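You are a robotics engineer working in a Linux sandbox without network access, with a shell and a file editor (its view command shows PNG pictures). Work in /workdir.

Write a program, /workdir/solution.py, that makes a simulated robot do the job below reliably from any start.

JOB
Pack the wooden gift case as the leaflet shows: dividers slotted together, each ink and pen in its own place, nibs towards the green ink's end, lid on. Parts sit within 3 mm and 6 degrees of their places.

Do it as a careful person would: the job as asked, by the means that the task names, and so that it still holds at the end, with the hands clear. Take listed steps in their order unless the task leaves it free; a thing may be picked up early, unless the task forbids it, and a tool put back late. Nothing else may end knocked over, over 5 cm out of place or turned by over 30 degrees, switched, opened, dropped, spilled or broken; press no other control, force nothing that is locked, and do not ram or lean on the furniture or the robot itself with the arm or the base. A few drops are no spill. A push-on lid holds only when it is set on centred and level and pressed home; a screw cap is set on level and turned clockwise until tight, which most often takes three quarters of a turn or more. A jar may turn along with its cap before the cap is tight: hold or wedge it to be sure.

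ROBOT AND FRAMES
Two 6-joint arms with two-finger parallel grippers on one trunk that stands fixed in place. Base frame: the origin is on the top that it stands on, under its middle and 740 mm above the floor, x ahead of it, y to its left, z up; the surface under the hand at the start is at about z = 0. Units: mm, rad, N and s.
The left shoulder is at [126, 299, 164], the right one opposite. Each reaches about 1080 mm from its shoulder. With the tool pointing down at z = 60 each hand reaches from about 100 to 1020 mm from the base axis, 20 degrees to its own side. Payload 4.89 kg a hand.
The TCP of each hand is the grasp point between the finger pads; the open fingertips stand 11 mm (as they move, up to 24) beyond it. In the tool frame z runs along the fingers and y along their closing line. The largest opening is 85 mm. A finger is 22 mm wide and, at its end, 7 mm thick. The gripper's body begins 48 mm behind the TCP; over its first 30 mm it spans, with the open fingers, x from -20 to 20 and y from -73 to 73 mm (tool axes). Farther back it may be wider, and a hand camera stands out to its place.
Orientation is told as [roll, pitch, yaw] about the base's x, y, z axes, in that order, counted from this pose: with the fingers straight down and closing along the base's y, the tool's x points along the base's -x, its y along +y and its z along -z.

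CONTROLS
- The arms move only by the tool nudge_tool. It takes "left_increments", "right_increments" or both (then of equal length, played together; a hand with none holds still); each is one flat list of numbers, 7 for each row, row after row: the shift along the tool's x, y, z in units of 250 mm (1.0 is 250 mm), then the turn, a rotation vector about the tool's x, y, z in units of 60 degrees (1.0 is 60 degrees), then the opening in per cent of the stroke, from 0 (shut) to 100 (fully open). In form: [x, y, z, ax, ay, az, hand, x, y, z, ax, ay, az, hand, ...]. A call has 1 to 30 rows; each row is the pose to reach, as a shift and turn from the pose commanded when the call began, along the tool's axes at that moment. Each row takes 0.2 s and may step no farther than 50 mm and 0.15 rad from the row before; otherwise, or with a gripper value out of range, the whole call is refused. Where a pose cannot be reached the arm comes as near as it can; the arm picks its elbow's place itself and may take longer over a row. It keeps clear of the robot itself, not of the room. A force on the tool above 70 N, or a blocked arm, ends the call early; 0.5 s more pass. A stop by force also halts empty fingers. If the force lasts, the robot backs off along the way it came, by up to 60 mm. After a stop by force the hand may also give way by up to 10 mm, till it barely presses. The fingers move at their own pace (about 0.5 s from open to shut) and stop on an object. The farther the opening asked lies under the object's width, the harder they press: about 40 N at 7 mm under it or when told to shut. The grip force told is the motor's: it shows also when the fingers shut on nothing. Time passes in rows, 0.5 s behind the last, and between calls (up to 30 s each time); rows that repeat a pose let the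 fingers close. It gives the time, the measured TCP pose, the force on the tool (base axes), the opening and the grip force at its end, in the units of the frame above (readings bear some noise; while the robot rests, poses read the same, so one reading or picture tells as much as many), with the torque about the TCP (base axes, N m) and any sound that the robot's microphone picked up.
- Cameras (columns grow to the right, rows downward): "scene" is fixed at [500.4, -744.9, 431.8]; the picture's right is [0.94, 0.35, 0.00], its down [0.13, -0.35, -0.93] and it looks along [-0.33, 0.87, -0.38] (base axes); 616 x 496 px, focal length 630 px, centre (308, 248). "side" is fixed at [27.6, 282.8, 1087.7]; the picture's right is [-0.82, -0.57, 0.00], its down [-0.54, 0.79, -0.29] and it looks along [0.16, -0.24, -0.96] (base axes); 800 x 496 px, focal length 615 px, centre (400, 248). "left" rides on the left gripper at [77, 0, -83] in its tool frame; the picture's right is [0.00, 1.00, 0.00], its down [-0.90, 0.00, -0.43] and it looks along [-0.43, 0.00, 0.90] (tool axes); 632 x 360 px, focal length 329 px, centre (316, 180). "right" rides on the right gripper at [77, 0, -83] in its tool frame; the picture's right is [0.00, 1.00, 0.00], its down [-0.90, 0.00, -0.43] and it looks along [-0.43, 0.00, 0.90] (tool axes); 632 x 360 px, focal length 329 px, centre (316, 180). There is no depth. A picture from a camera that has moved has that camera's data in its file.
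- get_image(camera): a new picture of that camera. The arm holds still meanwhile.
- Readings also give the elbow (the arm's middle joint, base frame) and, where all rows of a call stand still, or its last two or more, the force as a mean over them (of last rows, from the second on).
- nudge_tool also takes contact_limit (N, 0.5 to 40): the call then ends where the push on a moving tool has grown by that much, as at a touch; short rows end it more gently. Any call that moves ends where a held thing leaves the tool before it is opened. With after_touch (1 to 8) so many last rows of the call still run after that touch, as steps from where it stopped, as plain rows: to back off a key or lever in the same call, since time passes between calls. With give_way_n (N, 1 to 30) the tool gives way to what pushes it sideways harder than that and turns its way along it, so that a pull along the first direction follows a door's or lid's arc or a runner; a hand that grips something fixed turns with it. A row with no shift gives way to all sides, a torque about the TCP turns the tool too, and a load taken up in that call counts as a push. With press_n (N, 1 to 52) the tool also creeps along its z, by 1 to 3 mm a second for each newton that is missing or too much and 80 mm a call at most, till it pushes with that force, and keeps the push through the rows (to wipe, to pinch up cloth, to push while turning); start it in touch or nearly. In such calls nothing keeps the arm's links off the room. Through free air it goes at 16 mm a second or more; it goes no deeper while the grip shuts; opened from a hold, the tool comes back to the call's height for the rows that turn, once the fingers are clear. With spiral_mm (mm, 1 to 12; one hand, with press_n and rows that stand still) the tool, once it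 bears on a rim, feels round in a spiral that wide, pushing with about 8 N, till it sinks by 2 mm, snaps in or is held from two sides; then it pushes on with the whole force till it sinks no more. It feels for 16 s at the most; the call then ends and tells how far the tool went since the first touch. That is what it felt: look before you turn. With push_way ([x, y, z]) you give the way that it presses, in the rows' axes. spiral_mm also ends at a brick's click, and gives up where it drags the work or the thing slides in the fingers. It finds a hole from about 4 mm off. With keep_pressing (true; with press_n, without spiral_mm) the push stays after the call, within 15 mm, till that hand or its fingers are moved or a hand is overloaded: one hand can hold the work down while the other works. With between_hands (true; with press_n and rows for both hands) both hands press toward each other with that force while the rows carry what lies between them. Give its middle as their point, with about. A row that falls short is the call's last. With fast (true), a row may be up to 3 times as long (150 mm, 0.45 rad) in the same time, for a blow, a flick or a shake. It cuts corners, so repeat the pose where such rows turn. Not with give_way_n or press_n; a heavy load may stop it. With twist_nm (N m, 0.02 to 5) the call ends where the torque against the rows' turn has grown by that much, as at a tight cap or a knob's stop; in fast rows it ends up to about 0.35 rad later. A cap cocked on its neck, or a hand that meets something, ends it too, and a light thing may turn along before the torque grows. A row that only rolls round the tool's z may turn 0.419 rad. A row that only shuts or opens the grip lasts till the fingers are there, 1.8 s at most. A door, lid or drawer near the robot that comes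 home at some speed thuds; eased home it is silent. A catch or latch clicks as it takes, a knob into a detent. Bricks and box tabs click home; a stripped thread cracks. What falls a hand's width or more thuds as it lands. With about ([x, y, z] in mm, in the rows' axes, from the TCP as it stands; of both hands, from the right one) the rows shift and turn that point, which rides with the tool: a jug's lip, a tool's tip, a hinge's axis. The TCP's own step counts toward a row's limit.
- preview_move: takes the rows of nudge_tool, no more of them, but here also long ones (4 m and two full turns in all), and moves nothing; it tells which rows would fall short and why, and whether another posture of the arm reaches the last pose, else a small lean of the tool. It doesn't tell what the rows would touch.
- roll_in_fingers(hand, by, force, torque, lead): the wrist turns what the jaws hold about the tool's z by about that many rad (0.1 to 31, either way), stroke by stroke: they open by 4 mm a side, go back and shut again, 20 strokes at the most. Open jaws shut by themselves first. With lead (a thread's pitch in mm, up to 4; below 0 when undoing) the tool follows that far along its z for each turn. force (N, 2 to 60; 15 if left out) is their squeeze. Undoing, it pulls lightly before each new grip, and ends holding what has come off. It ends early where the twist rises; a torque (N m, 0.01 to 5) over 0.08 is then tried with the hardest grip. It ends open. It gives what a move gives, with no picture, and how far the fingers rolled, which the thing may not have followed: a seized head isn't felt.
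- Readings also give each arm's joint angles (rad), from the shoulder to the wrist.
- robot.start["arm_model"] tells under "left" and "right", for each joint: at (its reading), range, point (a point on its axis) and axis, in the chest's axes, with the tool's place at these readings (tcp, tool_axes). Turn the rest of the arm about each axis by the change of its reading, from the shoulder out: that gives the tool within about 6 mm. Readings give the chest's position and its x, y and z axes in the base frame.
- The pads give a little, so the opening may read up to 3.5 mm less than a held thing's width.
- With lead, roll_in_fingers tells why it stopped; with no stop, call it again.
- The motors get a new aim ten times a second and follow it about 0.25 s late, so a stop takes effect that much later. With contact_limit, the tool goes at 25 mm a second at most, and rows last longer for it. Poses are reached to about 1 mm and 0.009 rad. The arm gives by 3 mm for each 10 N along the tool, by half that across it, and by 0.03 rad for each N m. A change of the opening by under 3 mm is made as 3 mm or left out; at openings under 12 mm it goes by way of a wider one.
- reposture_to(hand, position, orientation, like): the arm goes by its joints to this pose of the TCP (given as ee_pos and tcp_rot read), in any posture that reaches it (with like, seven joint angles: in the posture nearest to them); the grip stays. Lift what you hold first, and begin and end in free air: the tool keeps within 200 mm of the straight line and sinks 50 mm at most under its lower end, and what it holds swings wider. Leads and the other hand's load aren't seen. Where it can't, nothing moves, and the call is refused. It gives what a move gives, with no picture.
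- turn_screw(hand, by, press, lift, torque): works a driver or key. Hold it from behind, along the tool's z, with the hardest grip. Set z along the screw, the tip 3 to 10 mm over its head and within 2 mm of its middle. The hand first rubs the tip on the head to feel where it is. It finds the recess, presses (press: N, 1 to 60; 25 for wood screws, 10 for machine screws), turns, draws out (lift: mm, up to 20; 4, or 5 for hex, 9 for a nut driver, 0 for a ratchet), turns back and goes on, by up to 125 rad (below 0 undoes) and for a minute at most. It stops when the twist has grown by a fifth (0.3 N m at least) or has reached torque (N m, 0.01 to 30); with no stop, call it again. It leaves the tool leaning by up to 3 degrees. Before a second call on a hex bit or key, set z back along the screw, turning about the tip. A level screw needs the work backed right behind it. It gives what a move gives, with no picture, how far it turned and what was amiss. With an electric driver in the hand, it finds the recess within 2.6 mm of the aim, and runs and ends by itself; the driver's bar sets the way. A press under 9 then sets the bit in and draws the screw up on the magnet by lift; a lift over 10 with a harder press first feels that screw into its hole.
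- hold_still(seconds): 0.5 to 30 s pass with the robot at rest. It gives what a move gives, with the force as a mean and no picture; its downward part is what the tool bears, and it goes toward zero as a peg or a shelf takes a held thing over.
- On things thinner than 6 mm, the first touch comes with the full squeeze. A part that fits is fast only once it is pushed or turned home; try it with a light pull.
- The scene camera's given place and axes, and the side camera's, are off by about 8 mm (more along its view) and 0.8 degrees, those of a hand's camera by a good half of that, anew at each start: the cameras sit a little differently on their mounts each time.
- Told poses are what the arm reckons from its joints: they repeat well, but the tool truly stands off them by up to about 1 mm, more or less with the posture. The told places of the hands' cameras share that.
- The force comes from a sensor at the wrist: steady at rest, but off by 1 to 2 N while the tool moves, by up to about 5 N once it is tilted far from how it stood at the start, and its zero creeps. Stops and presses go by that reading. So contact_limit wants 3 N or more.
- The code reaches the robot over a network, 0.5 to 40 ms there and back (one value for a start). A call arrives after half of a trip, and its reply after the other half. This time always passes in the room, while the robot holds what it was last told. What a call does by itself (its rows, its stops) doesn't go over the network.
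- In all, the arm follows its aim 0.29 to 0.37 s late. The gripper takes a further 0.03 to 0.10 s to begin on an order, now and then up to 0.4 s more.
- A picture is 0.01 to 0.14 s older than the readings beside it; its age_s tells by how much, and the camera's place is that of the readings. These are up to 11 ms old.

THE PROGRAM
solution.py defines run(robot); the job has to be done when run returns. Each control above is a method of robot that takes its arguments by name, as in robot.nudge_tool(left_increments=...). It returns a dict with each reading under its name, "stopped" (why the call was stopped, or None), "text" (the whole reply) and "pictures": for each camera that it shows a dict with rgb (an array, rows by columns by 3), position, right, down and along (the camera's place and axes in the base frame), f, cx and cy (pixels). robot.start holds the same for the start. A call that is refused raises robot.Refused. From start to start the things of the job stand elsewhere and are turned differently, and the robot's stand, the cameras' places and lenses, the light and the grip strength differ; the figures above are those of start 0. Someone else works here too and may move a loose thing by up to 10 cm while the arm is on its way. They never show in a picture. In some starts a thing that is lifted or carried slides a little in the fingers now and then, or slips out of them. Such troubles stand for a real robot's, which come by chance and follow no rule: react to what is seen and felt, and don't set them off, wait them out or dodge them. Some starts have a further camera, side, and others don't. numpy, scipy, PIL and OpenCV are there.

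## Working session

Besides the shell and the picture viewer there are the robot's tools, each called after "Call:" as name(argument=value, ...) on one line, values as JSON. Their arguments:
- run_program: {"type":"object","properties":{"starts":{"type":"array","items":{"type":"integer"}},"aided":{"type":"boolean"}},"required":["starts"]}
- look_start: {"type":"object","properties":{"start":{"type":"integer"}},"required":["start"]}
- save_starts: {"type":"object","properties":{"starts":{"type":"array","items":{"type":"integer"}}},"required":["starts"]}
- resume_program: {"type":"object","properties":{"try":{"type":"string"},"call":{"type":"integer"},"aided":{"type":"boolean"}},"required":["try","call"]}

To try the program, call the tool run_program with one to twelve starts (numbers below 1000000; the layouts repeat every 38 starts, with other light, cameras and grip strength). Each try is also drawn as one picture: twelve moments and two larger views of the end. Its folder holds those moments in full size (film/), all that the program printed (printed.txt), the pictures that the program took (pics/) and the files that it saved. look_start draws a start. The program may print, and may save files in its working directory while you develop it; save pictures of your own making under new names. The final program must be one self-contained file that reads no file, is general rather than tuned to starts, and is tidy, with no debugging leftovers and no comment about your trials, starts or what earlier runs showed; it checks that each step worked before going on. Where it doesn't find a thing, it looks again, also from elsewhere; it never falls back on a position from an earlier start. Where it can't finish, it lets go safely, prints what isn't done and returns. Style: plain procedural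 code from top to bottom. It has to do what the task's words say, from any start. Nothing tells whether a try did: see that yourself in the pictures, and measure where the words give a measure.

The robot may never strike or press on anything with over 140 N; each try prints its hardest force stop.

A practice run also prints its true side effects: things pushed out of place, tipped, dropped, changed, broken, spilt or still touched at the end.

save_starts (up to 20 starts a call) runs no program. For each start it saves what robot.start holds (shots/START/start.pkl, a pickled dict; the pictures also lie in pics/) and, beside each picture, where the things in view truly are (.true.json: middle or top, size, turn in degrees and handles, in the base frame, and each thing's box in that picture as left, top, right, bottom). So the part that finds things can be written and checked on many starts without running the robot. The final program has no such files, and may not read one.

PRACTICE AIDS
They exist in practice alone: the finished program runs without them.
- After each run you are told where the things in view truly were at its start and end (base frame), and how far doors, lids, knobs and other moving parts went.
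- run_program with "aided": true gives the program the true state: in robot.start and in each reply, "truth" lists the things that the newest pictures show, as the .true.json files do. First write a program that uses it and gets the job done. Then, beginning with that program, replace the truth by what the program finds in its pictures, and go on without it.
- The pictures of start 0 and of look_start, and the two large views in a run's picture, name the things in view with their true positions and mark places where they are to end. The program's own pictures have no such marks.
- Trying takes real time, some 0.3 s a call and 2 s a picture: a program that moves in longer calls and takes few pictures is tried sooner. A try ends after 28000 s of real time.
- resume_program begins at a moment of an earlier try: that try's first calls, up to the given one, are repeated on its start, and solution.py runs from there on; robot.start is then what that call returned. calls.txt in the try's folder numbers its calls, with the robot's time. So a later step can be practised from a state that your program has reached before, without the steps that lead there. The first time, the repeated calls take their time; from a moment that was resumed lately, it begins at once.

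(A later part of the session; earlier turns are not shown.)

```bash
cd /workdir && cat dev/p4_find.py dev/p4z_fallen.py
```

```text
# ---------------------------------------------------------------- finding things

MOUNT_FIRMNESS = np.array([0.2, 0.2, 0.12, 90, 90, 90])
EDGE_BIAS = 0.22        # blur shifts a bright edge outward by this many pixels
CASE = Record(name="case", half=vec(95, 83), top=29.0, blueness=(0.7, 1.2), knob=(0.9, 1.1))
WALL, LINER, LINER_TOP = 5.0, 4.0, 35.0
LID = Record(name="lid", half=vec(95, 83), top=34.0, blueness=(0.75, 1.6), knob=(0.3, 0.78))
RACK = Record(name="divider rack", half=vec(110, 100), top=12.0, blueness=(0.2, 0.68), knob=(0, 9))
REST = Record(name="pen rest", half=vec(70, 50), top=6.0, blueness=(0.2, 0.68), knob=(0, 9))


def level_view(picture, image, place, height, half, pitch):
    """The image laid out on a level plane round place; columns run along the place's x and rows along its y."""
    position, axes = camera_pose(picture)
    count = 2 * np.round(np.array(half) / pitch).astype(int) + 1
    frame = about_z(place[2]) * pitch
    first = vec(place[0], place[1], height) - frame[:, :2] @ (count // 2)
    lens = np.array([[picture.f, 0, picture.centre[0]], [0, picture.f, picture.centre[1]], [0, 0, 1]])
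    warp = lens @ axes.T @ np.column_stack([frame[:, 0], frame[:, 1], first - position])
    return cv2.warpPerspective(image, warp, (int(count[0]), int(count[1])), flags=cv2.INTER_LINEAR | cv2.WARP_INVERSE_MAP)


def to_base(place, point):
    return point @ about_z(place[2]).T + vec(place[0], place[1], 0)


def to_local(place, point):
    return (point - vec(place[0], place[1], 0)) @ about_z(place[2])


def below(picture):
    """The place on the table at the picture's middle."""
    return np.append(on_level(picture, picture.centre, 0.0)[:2], 0.0)


def box_guesses(picture, box, count=4):
    """Places where the outline of a bright box of this size stands out from the dark table."""
    pitch, cells = 3.0, 140
    brightness = cv2.GaussianBlur(np.log(picture.grey + 12), (0, 0), 0.8)
    free = cv2.erode(picture.free, np.ones((9, 9), np.uint8), borderValue=0).astype(np.float32)
    along = np.arange(-cells, cells + 1) * pitch
    guesses = []
    for yaw in np.radians(np.arange(0, 180, 4)):
        place = below(picture) + [0, 0, yaw]
        eye = to_local(place, camera_pose(picture)[0])
        views = [[level_view(picture, image, place, height, (along[-1],) * 2, pitch) for image in (brightness, free)]
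                 for height in (box.top, 0.0)]
        score = 0
        for axis in (0, 1):
            rises = [np.gradient(view, axis=1 - axis) * (seen > 0.99) for view, seen in views]
            for sign in (-1, 1):
                faces_eye = (sign * (eye[axis] - along) > 0).reshape((1, -1) if axis == 0 else (-1, 1))
                step = np.clip(-sign * np.where(faces_eye, rises[1], rises[0]) * 5 - 0.2, 0, 1)
                length = int(2 * box.half[1 - axis] / pitch) | 1
                side = cv2.blur(step, (1, length) if axis == 0 else (length, 1))
                score = score + np.sqrt(np.maximum(np.roll(side, -sign * round(box.half[axis] / pitch), 1 - axis), 0) + 0.05)
        for _ in range(count):
            row, column = np.unravel_index(np.argmax(score), score.shape)
            guesses.append((score[row, column], np.append(to_base(place, vec(along[column], along[row], 0))[:2], yaw)))
            score[max(row - 20, 0):row + 20, max(column - 20, 0):column + 20] = 0
    kept = []
    for _, place in sorted(guesses, key=lambda guess: -guess[0]):
        if all(np.hypot(*(place - other)[:2]) > 40 or abs(wrap(place[2] - other[2], np.pi)) > 0.5 for other in kept):
            kept.append(place)
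    return kept[:count]


def box_outline(picture, box, place):
    """The edges that a box shows against the table, in its own frame. The case also shows its liner's inner edge."""
    eye = to_local(place, camera_pose(picture)[0])
    edges = []
    for axis in (0, 1):
        for sign in (-1, 1):
            outward, half = sign * np.eye(3)[axis], box.half[axis]
            slant = (half - eye @ outward) / (eye[2] - box.top)     # above 0 where the outer face is hidden
            lines = [(0, box.top * (slant > 0), -outward)] if box is not CASE or 0 < slant < 0.75 else []
            if box is CASE:
                lines += [(WALL + LINER, LINER_TOP, outward)] + [(WALL, LINER_TOP, -outward)] * int(slant > 0.95)
            for inset, height, bright in lines:
                middle, lengthwise = outward * (half - inset) + height * UP, np.eye(3)[1 - axis] * (box.half[1 - axis] - inset - 3)
                edges.append(edge(middle - lengthwise, middle + lengthwise, bright))
    return np.vstack(edges)


def slide_box(pictures, box, place, reach):
    """Slides a box along its x and then its y, by up to reach, to where its edges show the most contrast."""
    shifts = np.arange(-reach, reach + 0.1, 0.5)
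    for axis in (0, 1):
        way, marks = about_z(place[2])[:, axis], 0
        for picture in pictures:
            outline = box_outline(picture, box, place)
            edges = placed(place, outline[outline[:, 2, axis] != 0])
            dark, bright = (project(picture, edges[:, 0] + side * edges[:, 2] + shifts[:, None, None] * way) for side in (-1, 1))
            rise = np.log((sample(picture.grey, bright) + 12) / (sample(picture.grey, dark) + 12))
            marks = marks + (rise.clip(-0.2, 0.6) * in_sight(picture, dark) * in_sight(picture, bright)).sum(axis=1)
        place = place + shifts[np.argmax(marks - 1e-6 * np.abs(shifts))] * way
    return place


def fit_box(pictures, box, place, reaches=(8, 4, 2, 2), mount_too=False):
    """Fits a box's outline in the pictures, and if asked the camera's mount. Tells what share of the outline agrees."""
    values = np.append(place, now.mount_fault.get(pictures[0].hand, np.zeros(6))) if mount_too else place
    firmness = np.append([0.01, 0.01, 0.5], MOUNT_FIRMNESS)[:len(values)]
    for reach in reaches:
        outlines = [box_outline(picture, box, values) for picture in pictures]
        hits = [find_edges(picture, placed(values, outline), reach, fault=values[3:] if mount_too else None)
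                for picture, outline in zip(pictures, outlines)]
        used = np.vstack([outline[hit.found] for outline, hit in zip(outlines, hits)])
        trust = np.where(used[:, 0, 2] > 0, 1.0, 0.3)

        def misfit(tried):
            return trust * np.concatenate([misses(picture, hit, to_base(tried, outline[:, 0]), tried[3:] if mount_too else None)
                                           - EDGE_BIAS for picture, hit, outline in zip(pictures, hits, outlines)])

        values = solve(misfit, values, values * (np.arange(len(values)) < 3), firmness, max(0.3, reach / 4 - 0.2))
    good = np.abs(misfit(values) / trust) < 0.9
    firm = np.abs(used[good, 2, :2]).sum(axis=0).min() >= 15
    return Record(place=values[:3], fault=values[3:], share=good.sum() / max(sum(hit.visible.sum() for hit in hits), 1),
                  cover=firm * good.sum() / sum(len(outline) for outline in outlines))


def refit_box(pictures, box, earlier):
    """Fits a box that stands within a few mm of where it stood before."""
    return fit_box(pictures, box, slide_box(pictures, box, earlier, 8), (3, 2, 2))


def colour_at(picture, points):
    """The median colour that the picture shows at these points; NaN if they are hardly seen."""
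    pixels = project(picture, points)
    colours = sample(picture.rgb, pixels[None])[0][in_sight(picture, pixels)]
    return np.median(colours, axis=0) if len(colours) > len(points) / 4 else np.full(3, np.nan)


def looks_like(picture, box, place):
    """Tells the boxes apart: the racks are more orange than the table, and the lid has a brown knob in its middle."""
    spread = np.array([[x, y, 0] for x in np.linspace(-0.7, 0.7, 11) for y in np.linspace(-0.7, 0.7, 11)])
    outline = placed(place, box_outline(picture, LID if box is CASE else box, place))
    inner, table, knob = (np.divide(*colour_at(picture, points)[[2, 0]] + 1) for points in (
        to_base(place, spread * np.append(box.half, 0) + 8 * UP), outline[:, 0] - 6 * outline[:, 2],
        to_base(place, 5 * CIRCLE + (box.top + 10) * UP)))
    return box.blueness[0] < inner / table < box.blueness[1] and box.knob[0] < knob / inner < box.knob[1]


def find_box(pictures, box):
    """The box's place from pictures that may show it anywhere, or None. Sightings that agree support each other."""
    sightings, best = [], (0.35, None)
    for picture in pictures:
        fits = [fit_box([picture], box, guess, mount_too=picture.hand not in now.mount_fault)
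                for guess in box_guesses(picture, box)]
        sightings += [(fit.share * fit.cover, fit.place, picture) for fit in fits
                      if fit.share * fit.cover > 0.35 and looks_like(picture, box, fit.place)]
        for score, place, seen_in in sightings:
            support = [other[0] for other in sightings if np.hypot(*(other[1] - place)[:2]) < 20 and other[2] is not seen_in]
            best = max(best, (score + 0.5 * max(support, default=0), place), key=lambda found: found[0])
        if best[0] > 1.15:
            break
    return best[1]


PEN_SHAPE = np.array([[-79, 0.5], [-77, 2.0], [-40, 2.8], [0, 3.2], [15, 3.3], [21, 3.6], [31, 5.2], [36, 5.4], [41, 4.6],
                      [44, 2.8], [49, 3.8], [54, 3.4], [60, 4.2], [66, 3.5], [73, 2.0], [79.5, 0.3]])
PEN_PITCH = 0.4


def pen_pattern():
    """Weights that reward glints and rims along a glass pen's outline and calm just outside it."""
    across, along = np.mgrid[-25:26, -213:214] * PEN_PITCH
    radius = np.interp(along, *PEN_SHAPE.T)
    outside = np.hypot(np.maximum(np.abs(across) - radius, 0), np.maximum(np.abs(along) - 79, 0))
    rim = (outside < 0.3) * (0.25 + (np.abs(across) > radius - 1.3))
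    calm = ((outside > 0.9) & (outside < 3.5)) * 1.0
    rim[along < -74] *= 3
    calm[(along < -79.5) & (np.abs(across) < 2.5)] = 3
    return (rim / rim.sum() - calm / calm.sum()).astype(np.float32)


def glassiness(picture, place, height, half):
    """A level view of how much each spot differs from its neighbours across the pen's way."""
    view = level_view(picture, np.log(picture.rgb + 15), place, height, half, PEN_PITCH)
    seen = level_view(picture, cv2.erode(picture.free, np.ones((5, 5)), borderValue=0), place, height, half, PEN_PITCH)
    view = cv2.GaussianBlur(view, (0, 0), sigmaX=1.2, sigmaY=0.5)
    rims = np.sqrt(np.abs(np.gradient(view, axis=0)).max(axis=2).clip(0.008, 0.1))
    hue = view[..., 2] - view[..., 0]
    body = np.sqrt(np.abs(hue - median_filter(hue, (61, 1), mode="reflect")).clip(0.02, 0.2))
    marks = rims + 0.4 * body
    return np.where(seen, marks - np.median(marks), 0).astype(np.float32)


def find_pen(pictures, place, height, reach, turns):
    """A mark for the best match of a pen within reach (along, across) of place, and its middle and its nib's way."""
    pattern, best = pen_pattern(), (0.0, place)
    half = (np.array(pattern.shape[::-1]) // 2) * PEN_PITCH + reach
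    view = np.mean([glassiness(picture, place, height, half + [3, 22]) for picture in pictures], axis=0)
    middle, size = np.array(view.shape[::-1]) // 2, 2 * np.round(half / PEN_PITCH).astype(int) + 1
    for turn in turns:
        spin = about_z(turn)[:2, :2]
        warp = np.column_stack([spin, middle - spin @ (size // 2)])
        marks = cv2.matchTemplate(cv2.warpAffine(view, warp, size.tolist(), flags=cv2.WARP_INVERSE_MAP | cv2.INTER_LINEAR),
                                  pattern, cv2.TM_CCORR)
        row, column = np.unravel_index(np.argmax(marks), marks.shape)
        if marks[row, column] > best[0]:
            shift = (vec(column, row) - np.array(marks.shape[::-1]) // 2) * PEN_PITCH
            best = marks[row, column], np.append(to_base(place, np.append(spin @ shift, 0))[:2], place[2] + turn)
    return best


CAP_TOP, DISC_RADIUS, BOTTLE_RADIUS = 52.0, 8.75, 18.5


def fit_cap(picture, middle, reach=3):
    """Fits the coloured disc on a bottle's white cap, at a known height. Gives its middle and colour, or None."""
    white = cv2.GaussianBlur(picture.rgb.min(axis=2), (0, 0), 0.5)
    for reach in (reach, 1.5):
        edges = np.stack([middle + DISC_RADIUS * CIRCLE, np.cross(UP, CIRCLE), CIRCLE], axis=1)
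        hits = find_edges(picture, edges, reach, white)
        if hits.found.sum() < 16:
            return None

        def misfit(tried):
            return misses(picture, hits, vec(tried[0], tried[1], middle[2]) + tried[2] * CIRCLE)

        likely = vec(middle[0], middle[1], DISC_RADIUS)
        fit = solve(misfit, likely, likely, vec(0.01, 0.01, 0.3), 0.6, rounds=3)
        middle = vec(fit[0], fit[1], middle[2])
    if (np.abs(misfit(fit)) < 0.8).sum() < 15 or abs(fit[2] - DISC_RADIUS) > 1.3:
        return None
    disc, ring = (colour_at(picture, middle + radius * CIRCLE) for radius in (4.5, fit[2] + 1.0))
    return Record(middle=middle, colour=disc / ring.max(), ring=ring, radius=fit[2])


def find_caps(picture, height=CAP_TOP):
    """Every upright bottle's cap that the picture shows."""
    place, pitch = below(picture), max(0.6, (camera_pose(picture)[0][2] - height) / 400)
    half = vec(340, 520) * pitch
    view = level_view(picture, picture.rgb * picture.free[..., None], place, height, half, pitch)
    white = view.min(axis=2)
    tint = 1 - (white + 10) / (view.max(axis=2) + 10)

    def around(image, radius, every):
        return np.array([np.roll(image, np.round(radius / pitch * way[:2]).astype(int), (1, 0)) for way in CIRCLE[::every]])

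    ring = np.median(around(cv2.dilate(white, np.ones((3, 3))), DISC_RADIUS + 1, 2), axis=0)
    ring_tint = np.sort(around(cv2.erode(tint, np.ones((3, 3))), DISC_RADIUS + 1, 2), axis=0)[-2]
    marks = np.minimum((ring - around(white, 5.5, 3).max(axis=0)) / (ring + 30), around(tint, 5.5, 3).min(axis=0) - ring_tint)
    marks = cv2.GaussianBlur(marks, (0, 0), 1.0)
    caps = []
    for row, column in np.argwhere((marks > 0.08) & (marks == cv2.dilate(marks, np.ones((21, 21))))):
        shift = (vec(column, row) - np.array(marks.shape[::-1]) // 2) * pitch
        cap = fit_cap(picture, vec(*(place[:2] + shift), height))
        if cap is not None:
            cap.mark = marks[row, column]
            caps.append(cap)
    return caps


INK_HUES = {"red": 1, "orange": 24, "yellow": 49, "green": 130, "teal": 182, "blue": 228, "purple": 270, "pink": 334}


def ink_of(cap):
    hue, saturation, _ = cv2.cvtColor(cap.colour.astype(np.float32)[None, None], cv2.COLOR_RGB2HSV)[0, 0]
    return min(INK_HUES, key=lambda ink: abs(wrap(hue - INK_HUES[ink], 360)) + 60 * abs(saturation - (0.4 if ink == "pink" else 0.72)))


DIVIDER_HEIGHT = 29.0
DIVIDERS = {"long": Record(half=89.5, cuts=[(x, 7.5) for x in (-44, 0, 44)], liner=76),
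            "notched": Record(half=77.5, cuts=[(x, -7.5) for x in (-32, 32)], liner=88)}


def wood_image(picture, kind):
    """An image in which this kind of divider is brighter than both the rack and the table."""
    red, green, blue = np.moveaxis(cv2.GaussianBlur(picture.rgb, (0, 0), 0.7) + 12, 2, 0)
    return green * blue / red if kind == "long" else 100 * (red / green) ** 2.5


def divider_shift(picture, kind, frame):
    """How far a divider stands along its slot from this frame; None unless its top and both of its ends show."""
    half, image = DIVIDERS[kind].half, np.log(wood_image(picture, kind)) + np.log(picture.grey + 12) * (kind == "notched")

    def tones(along, across):
        pixels = project(picture, frame[0] + along[:, None, None] * frame[1][:, 0] + across[:, None] * frame[1][:, 1])
        return np.where(in_sight(picture, pixels), sample(image, pixels), np.nan).mean(axis=1)

    shifts, top = np.arange(half - 92.5, 92.6 - half, 0.1), vec(-1, 0, 1)
    steps = [tones(shifts + side * (half - 1), top) - tones(shifts + side * (half + 1), top) for side in (-1, 1)]
    marks = np.sqrt(np.nan_to_num(steps).clip(0, None).prod(axis=0))
    along = np.linspace(-60, 60, 30)
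    standing_out = np.median(np.nan_to_num(tones(along, top) - tones(along, vec(-14, 14))))
    say("ends", marks.max(), standing_out); now.mk = marks.max(); now.so = standing_out
    return shifts[marks > 0.8 * marks.max()].mean() if marks.max() > 0.15 and standing_out > -0.15 else None


# ---------------------------------------------------------------- finding what has fallen over
# A lying thing's frame has its origin in the thing's middle, x along its length and z upward.
# A divider's top edge lies at +y, a bottle's cap at +x.

def best_match(picture, image, target, height, reach, marks_of, turns):
    """The highest mark, and its place, over level views of the image round target that are turned in these ways."""
    best, pitch = (-np.inf, None), 1.5
    for turn in turns:
        place = vec(target[0], target[1], turn)
        view, seen = (level_view(picture, layer, place, height, (reach, reach), pitch)
                      for layer in (image, picture.free.astype(np.float32)))

        def patch(x, y, length, width):
            size, shift = (int(length / pitch) | 1, int(width / pitch) | 1), (-round(y / pitch), -round(x / pitch))
            share = cv2.blur(seen, size, borderType=cv2.BORDER_CONSTANT)[..., None]
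            mean = cv2.blur(view * seen[..., None], size, borderType=cv2.BORDER_CONSTANT) / np.maximum(share, 0.01)
            return np.roll(np.where(share > 0.5, mean, np.nan), shift, (0, 1))

        marks = np.nan_to_num(marks_of(patch), nan=-9)
        row, column = np.unravel_index(np.argmax(marks), marks.shape)
        if marks[row, column] > best[0]:
            shift = (vec(column, row) - len(marks) // 2) * pitch
            best = marks[row, column], np.append(to_base(place, np.append(shift, 0))[:2], turn)
    return best


def divider_outline(picture, half, frame):
    """The edges that a lying divider shows against what is round it, in its own frame."""
    eye = (camera_pose(picture)[0] - frame[0]) @ frame[1]
    rim = np.array([[-1, -1, 0], [1, -1, 0], [1, 1, 0], [-1, 1, 0]]) * vec(half, DIVIDER_HEIGHT / 2, 0)
    edges = []
    for start, end in zip(rim, np.roll(rim, -1, 0)):
        along = unit(end - start)
        inward = np.cross(UP, along)
        face = 2 * UP * np.sign(eye[2]) * np.sign((eye - start) @ inward)
        edges.append(edge(start + face + 3 * along, end + face - 3 * along, inward, 1 + 2 * abs(along[0])))
    return np.vstack(edges)


def fit_divider(pictures, kind, frame):
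    """Fits a lying divider's outline in pictures from several sides. Gives a mark for how well it agrees, and its frame."""
    def moved(values):
        return frame[0] + values[:3], frame[1] @ turned(values[3:])

    values, images = np.zeros(6), [wood_image(picture, kind) for picture in pictures]
    for reach in (9, 6, 4, 2, 2):
        position, axes = moved(values)
        outlines = [divider_outline(picture, DIVIDERS[kind].half, (position, axes)) for picture in pictures]
        hits = [find_edges(picture, outline @ axes.T + [position, 0 * UP, 0 * UP], reach, image, 0.04)
                for picture, outline, image in zip(pictures, outlines, images)]

        def misfit(tried):
            position, axes = moved(tried)
            return np.concatenate([misses(picture, hit, outline[:, 0] @ axes.T + position)
                                   for picture, hit, outline in zip(pictures, hits, outlines)])

        values = solve(misfit, values, np.zeros(6), vec(0.02, 0.02, 0.05, 8, 5, 2), max(0.6, reach / 4))
    seen = np.vstack([outline[hit.visible, 2] for outline, hit in zip(outlines, hits)])
    good = np.vstack([outline[hit.found, 2] for outline, hit in zip(outlines, hits)])[np.abs(misfit(values)) < 1.2]
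    shares = [((good @ way > 0.5).sum() + 5) / ((seen @ way > 0.5).sum() + 10) for way in CIRCLE[::6]]
    return np.prod(shares) ** 0.25, moved(values)


def guess_divider(picture, kind, target, height):
    """The mark and place of the strip that looks most like a divider lying at this height."""
    half = DIVIDERS[kind].half

    def marks_of(patch):
        steps = [patch(x, 10 * side, half, 6) - patch(x, 19 * side, half, 6) for x in (-half / 2, half / 2) for side in (-1, 1)]
        steps += [patch(side * (half - 6), 0, 8, 22) - patch(side * (half + 6), 0, 8, 22) for side in (-1, 1)]
        return np.mean([np.nan_to_num(step[..., 0]).clip(-0.3, 0.3) for step in steps], axis=0)

    return best_match(picture, np.log(wood_image(picture, kind))[..., None].repeat(2, 2), target, height, 230, marks_of,
                      np.radians(np.arange(0, 180, 3)))


def find_lying_divider(pictures, kind, target):
    """The frame of a divider that lies on its side near target, or None."""
    guesses = [(height, *guess_divider(picture, kind, target, height)) for picture, height in zip(pictures * 4, (14, 3, 28, 14))]
    fits = [fit_divider(pictures, kind, frame_at(place, z=height)) for height, mark, place in guesses if mark > 0.08]
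    mark, frame = max(fits, key=lambda fit: fit[0], default=(0, None))
    say("lying", mark); now.mk = mark
    if mark < 0.5:
        return None
    cuts = np.array([[x + along, y + across, 0] for x, y in DIVIDERS[kind].cuts for along in (-1, 0, 1) for across in (-4, 0, 4)])

    def brightness_in_cuts(way):
        return sum(np.log(sample(picture.grey, project(picture, cuts @ way[1].T + way[0])[None]) + 12).mean() for picture in pictures)

    return min((frame, (frame[0], frame[1] @ about_z(np.pi))), key=brightness_in_cuts)


def find_lying_bottle(picture, ink):
    """The frame of a bottle of this ink that lies on the table, or None. It shows a white cap before a coloured body."""
    hue, saturation, value = np.moveaxis(cv2.cvtColor(cv2.GaussianBlur(picture.rgb, (0, 0), 1.0) + 6, cv2.COLOR_RGB2HSV), 2, 0)
    coloured = (np.abs(wrap(hue - INK_HUES[ink], 360)) < 22) * (saturation * 4 - 1).clip(0, 1)
    layers = np.dstack([np.log(picture.rgb.min(axis=2) + 12), coloured]).astype(np.float32)

    def marks_of(patch):
        cap = patch(27, 0, 11, 14)[..., 0]
        white = np.min([cap - np.nan_to_num(patch(x, y, 6, 6)[..., 0], nan=3.5) for x, y in ((41, 0), (30, 17), (30, -17))], axis=0)
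        colour = patch(3, 0, 30, 33)[..., 1] - np.nan_to_num([patch(3, side, 30, 6)[..., 1] for side in (-25, 25)]).mean(axis=0)
        return np.sqrt(white.clip(0, 1.2) * colour.clip(0, 1))

    mark, place = best_match(picture, layers, below(picture), BOTTLE_RADIUS + 2, 300, marks_of, np.radians(np.arange(0, 360, 8)))
    say("lying", mark); now.mk = mark
    return frame_at(place, z=BOTTLE_RADIUS) if mark > 0.3 else None
```

```bash
cd /workdir && cat dev/p5_plan.py dev/p6_survey.py
```

```text
# ---------------------------------------------------------------- choosing poses

PARK_HEADINGS = (1.2, 0.5, 1.6, 2.25, 2.7)
ROUND_ABOUT = np.radians([0, 30, -30, 60, -60, 90, -90, 120, -120, 150, -150, 180])
HOVER = 78.0            # things are carried this far above where they stand


def park_pose(hand, heading):
    """The arm folded close to its base; heading counts outward from straight ahead."""
    bearing = SIDE[hand] * (heading - np.arcsin(WRIST_OFFSET / 230))
    return ARM_BASE[hand] * [1, 1, 0] + vec(230 * np.cos(bearing), 230 * np.sin(bearing), 320), tool_axes(SIDE[hand] * heading)


def parks(hand):
    poses = {heading: park_pose(hand, heading) for heading in PARK_HEADINGS}
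    return {heading: all_balls(arm_shape(hand, *pose)) for heading, pose in poses.items() if clearance(hand, *pose) > 10}


def park(hand, headings=PARK_HEADINGS):
    """Folds the arm at the first of these headings that it has a free way to, and tells whether there was one."""
    if now.parked[hand] in headings:
        return True
    rise(hand)
    for heading in headings:
        if try_travel(hand, *park_pose(hand, heading)):
            now.parked[hand] = heading
            return True
    return False


def take_turn(hand, heading=PARK_HEADINGS[0]):
    """Gets the other arm out of this hand's way."""
    other = other_hand(hand)
    if not (park(other, [heading]) or park(hand, PARK_HEADINGS[:3]) and park(other, [heading])):
        raise Trouble(f"the {other} arm cannot make way")
    now.busy, now.parked[hand] = hand, None


def rise(hand, height=125.0):
    position = now.aim[hand][0]
    if position[2] < height - 5:
        go(hand, position + (height - position[2]) * UP)


def ease(hand, pose, idle, rises=(0.0,)):
    """The room at a pose and above it, and a mark that also prefers an untwisted wrist."""
    room = min(clearance(hand, pose[0] + up * UP, pose[1], idle) for up in rises)
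    return room, min(room, 25) - (3 * abs(arm_shape(hand, *pose).joints[5]) if room > -150 else 0)


def view_pose(target, distance, yaw, slant, aside=0.0):
    axes = tool_axes(yaw, 0.447 - slant)
    return target - axes @ (CAMERA_AXES @ vec(aside, 0, distance) + CAMERA_AT), axes


def look_at(hand, target, distance, slant=0.15, yaws=None, aside=0.0):
    """Takes a picture of target from the nearest side that the arm can go to; None if there is none."""
    idle = idle_balls(hand)
    if yaws is None:
        yaws = tool_angles(now.aim[hand][1])[0] + ROUND_ABOUT
    for more_slant in (0, 0.25, -0.3):
        for yaw in yaws:
            pose = view_pose(target, distance, yaw, slant + more_slant, aside)
            if pose[0][2] > 95 and clearance(hand, *pose, idle) > 8:
                rise(hand)
                if try_travel(hand, *pose):
                    return take_picture(hand)
    return None


def best_viewer(target, distance, hands=HANDS):
    """Makes room for the hand that has the freest view of target, and tells which it is."""
    poses = [view_pose(target, distance, yaw, 0.15) for yaw in ROUND_ABOUT]
    _, hand, heading = max((min(sum(clearance(hand, *pose, idle) > 8 for pose in poses), 9) + 3 * (hand == now.busy)
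                            + (heading == now.parked[other_hand(hand)]) - 0.1 * heading - 9 * (clearance(hand, *poses[0]) < -150),
                            hand, heading) for hand in hands for heading, idle in parks(other_hand(hand)).items())
    take_turn(hand, heading)
    return hand


def grip(along, middle, lowest, lean, yaw=0.0):
    """An item's frame as the hand sees it, when pinched at (along, 0, middle) with the fingertips down to lowest."""
    axes = tool_axes(yaw, lean)
    beyond = (middle - lowest - 11 * abs(np.sin(lean))) / np.cos(lean)
    return -axes.T @ (vec(along, 0, middle) + (beyond - TIP_REACH) * axes[:, 2]), axes.T


def tool_for(held, frame):
    """The tool's pose at which a held item has this frame."""
    axes = frame[1] @ held[1].T
    return frame[0] - axes @ held[0], axes


def held_as(hand, frame):
    position, axes = tool_pose(hand)
    return (frame[0] - position) @ axes, axes.T @ frame[1]


def frame_of(hand, held):
    position, axes = tool_pose(hand)
    return position + axes @ held[0], axes @ held[1]


def plan_move(grips, sources, goals):
    """Chooses hand and grip and parks the other arm to suit. Sources and goals list an item's equivalent frames."""
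    options = [(cost + (hand != now.busy) + 0.6 * (heading != now.parked[other_hand(hand)]) + 0.3 * heading, hand, heading, idle, held)
               for hand in HANDS for heading, idle in parks(other_hand(hand)).items() for cost, held in grips]
    best = Record(cost=np.inf)
    for cost, hand, heading, idle, held in sorted(options, key=lambda option: option[0]):
        chosen, room = [], 25.0
        for frames in (sources, goals):
            if cost + (25 - room) / 4 < best.cost and room > 2:
                marks = [ease(hand, tool_for(held, frame), idle, (0, HOVER)) for frame in frames]
                index = int(np.argmax([mark for _, mark in marks]))
                chosen, room = chosen + [index], min(room, marks[index][0])
        if len(chosen) == 2 and cost + (25 - room) / 4 < best.cost and room > 2:
            best = Record(cost=cost + (25 - room) / 4, hand=hand, heading=heading, held=held, source=chosen[0], goal=chosen[1])
    if best.cost == np.inf:
        raise Trouble("neither hand can make this move")
    take_turn(best.hand, best.heading)
    return best


# ---------------------------------------------------------------- looking round

RACKED_TOP = 33.0
STATIONS = {"left": ((330, 330, 0.3), (330, 60, 0.0), (240, 100, 0.55), (260, -80, 0.3)),
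            "right": ((350, -560, 0.7), (330, -380, 0.05), (280, -400, 0.3), (250, -120, 0.3), (200, -120, 0.6))}


def look_round(hand, shift=(0, 0)):
    """Pictures of this hand's side of the table from high above."""
    take_turn(hand)
    rise(hand)
    pictures = []
    for x, y, lean in STATIONS[hand]:
        axes = tool_axes(0, lean)
        pose = vec(x + shift[0], y + shift[1], 430) - axes @ CAMERA_AT, axes
        if clearance(hand, *pose, idle_balls(hand)) > 8 and try_travel(hand, *pose):
            pictures.append(take_picture(hand))
    return pictures


def without(picture, low, high, frame):
    """The picture with a block that has this frame masked out."""
    masked = Record(**vars(picture))
    masked.free = picture.free.copy()
    outline = project(picture, corners(low, high) @ frame[1].T + frame[0])
    cv2.fillConvexPoly(masked.free, cv2.convexHull(np.clip(outline, -3000, 3000).astype(np.int32)), 0)
    return masked


def frame_at(place, x=0.0, y=0.0, z=0.0, yaw=0.0):
    return to_base(place, vec(x, y, z)), about_z(place[2] + yaw)


def without_box(picture, box, place, margin=8.0):
    return without(picture, np.append(-box.half - margin, 0), np.append(box.half + margin, box.top), frame_at(place))


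def leaflet_balls(pictures):
    """Balls that cover the leaflet, a white board that leans back from a straight foot line."""
    middle, half, pitch = vec(620, 0, 0), vec(200, 480), 4.0
    white = 0
    for picture in pictures:
        pale = (picture.rgb.min(axis=2) > 0.8 * picture.rgb.max(axis=2)) & (picture.grey > 2.2 * np.percentile(picture.grey, 25))
        white = np.maximum(white, level_view(picture, pale * picture.free, middle, 0, half, pitch))
    patches = cv2.morphologyEx(cv2.morphologyEx(white, cv2.MORPH_CLOSE, np.ones((4, 4))), cv2.MORPH_OPEN, np.ones((20, 3)))
    wide = np.flatnonzero(patches.sum(axis=0) * pitch > 180)
    if len(wide) == 0:
        return NOTHING
    foot = wide[0] * pitch + middle[0] - half[0]
    span = np.flatnonzero(patches[:, wide[0]:wide[0] + 10].any(axis=1)) * pitch + middle[1] - half[1]
    return np.vstack([balls(vec(foot + 16, y, 0), vec(foot + 166, y, 235), 25, 10)
                      for y in np.linspace(span[0] + 10, span[-1] - 10, int(np.ptp(span) / 30) + 2)])


def calibrate(hand):
    """Finds how this hand's camera sits on its mount, from the case's rim seen from several sides."""
    target = np.append(now.case[:2], CASE.top)
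    best_viewer(target, 250, [hand])
    heading = np.arctan2(*(target - ARM_BASE[hand])[1::-1]) + SIDE[hand] * 0.3
    pictures = []
    for turn, distance, slant, aside in ((0, 280, 0.1, 0), (-1.5, 260, 0.1, 70), (-2.3, 210, 0.05, 0), (-0.7, 300, 0.3, -90),
                                         (0, 200, 0.2, 0), (0.7, 300, 0.3, 90), (1.5, 260, 0.1, -70), (2.3, 210, 0.25, 0)):
        picture = look_at(hand, target, distance, slant, heading + turn + vec(0, 0.3, -0.3), aside)
        if picture is not None:
            pictures.append(picture)
    if len(pictures) < 3:
        raise Trouble(f"the {hand} camera cannot see the case from enough sides")
    places = [now.case] + [place for place in (find_box([picture], CASE) for picture in pictures[:3]) if place is not None]
    fit = max((fit_box(pictures, CASE, place, (10, 6, 3, 2, 2), mount_too=True) for place in places), key=lambda fit: fit.share)
    if fit.share < 0.8:
        raise Trouble(f"the {hand} camera could not be measured against the case")
    now.mount_fault[hand], now.case = fit.fault, nearest_turn(fit.place, now.case)


def nearest_turn(place, earlier):
    """A box is the same after a half turn: keeps the yaw that it had before."""
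    return vec(place[0], place[1], earlier[2] + wrap(place[2] - earlier[2], np.pi))


def search(box, pictures, hands, known=()):
    """Finds a box in these pictures, else in new ones from other places."""
    for hand, shift in [(None, None)] + [(hand, shift) for shift in ((70, 60), (-30, -70)) for hand in hands]:
        if hand is not None:
            pictures = look_round(hand, shift)
        for other in known:
            pictures = [without_box(picture, *other) for picture in pictures]
        place = find_box(pictures, box)
        if place is not None:
            return place
    raise Trouble(f"the {box.name} was not found")


def track(picture, box, earlier):
    """A box's place in a picture, at or near where it was before; None if it is not seen well."""
    fit = refit_box([picture], box, earlier)
    if fit.share < 0.8 or fit.cover == 0:
        fits = [refit_box([picture], box, fit_box([picture], box, guess).place) for guess in box_guesses(picture, box)
                if np.hypot(*(guess - earlier)[:2]) < 150]
        fit = max([fit] + fits, key=lambda fit: fit.share * fit.cover)
    return nearest_turn(fit.place, earlier) if fit.share > 0.65 and fit.cover > 0.3 else None


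def look_for(hand, box, earlier, hide=lambda picture: picture, yaw=None, spot=0.0, slant=0.25):
    """Measures a box from above a spot on its y axis, from ever higher and from other sides until it shows well."""
    yaw = tool_angles(now.aim[hand][1])[0] if yaw is None else yaw
    for distance, turn in ((240, 0), (330, 0), (420, 0.8), (330, -1.6)):
        picture = look_at(hand, to_base(earlier, vec(0, spot, box.top)), distance, slant, yaw + turn + ROUND_ABOUT)
        place = None if picture is None else track(hide(picture), box, earlier)
        if place is not None and np.hypot(*(place - earlier)[:2]) < 30:
            return place, picture
        earlier = earlier if place is None else place
    raise Trouble(f"the {box.name} is not where it was")


def note_inks(pictures):
    """Notes where each bottle outside the case stands, from the picture that sees it most nearly from above."""
    sightings = [(np.hypot(*(cap.middle - picture.position)[:2]), cap) for picture in pictures for cap in find_caps(picture)
                 if np.any(np.abs(to_local(now.case, cap.middle)[:2]) > CASE.half + 8)]
    for _, cap in sorted(sightings, key=lambda sighting: -sighting[0]):
        now.inks[ink_of(cap)] = cap.middle
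    return {ink_of(cap) for _, cap in sightings}


def sort_rack(picture):
    """Which slot of the rack holds which kind of divider: the long ones are paler than the rack, the notched ones redder."""
    def greenness(across, height):
        points = [to_base(now.rack, vec(along, across, height)) for along in np.linspace(-70, 70, 40)]
        colour = colour_at(picture, np.array(points))
        return colour[1] / colour[0]

    rack = np.nanmedian([greenness(across, RACK.top) for across in (-94, -60, -20, 20, 60, 94)])
    shades = {across: greenness(across, RACKED_TOP) / rack for across in (-80, -40, 0, 40, 80)}
    say(np.array(list(shades.values())))
    order = sorted(shades, key=shades.get)
    return {"long": sorted(order[3:]), "notched": sorted(order[:3])}


def survey(again):
    for hand in HANDS:
        rise(hand, 340)
    right, left = (look_round(hand, (30 * again, -40 * again)) for hand in ("right", "left"))
    now.case = search(CASE, left + right, HANDS)
    now.rack = search(RACK, left, HANDS)
    known = [(RACK, now.rack), (CASE, now.case)]
    now.rest, now.lid = search(REST, left, ["left"], known), search(LID, right + left, HANDS[::-1], known)
    now.bounds = vec(now.rack[0] + 440, now.rack[1] + 570)
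    now.tall_things = leaflet_balls([without_box(without_box(picture, CASE, now.case, 20), LID, now.lid, 20) for picture in left])
    for hand in HANDS:
        calibrate(hand)
    now.inks = {}
    note_inks(right + left)
    take_turn("left")
    now.rest, _ = look_for("left", REST, now.rest)
    now.rest[2] += np.pi * (to_local(now.rest, frame_at(now.rack)[0])[1] < 0)       # its y points to the rack
    now.rack, picture = look_for("left", RACK, now.rack)
    now.slots = sort_rack(picture)
```

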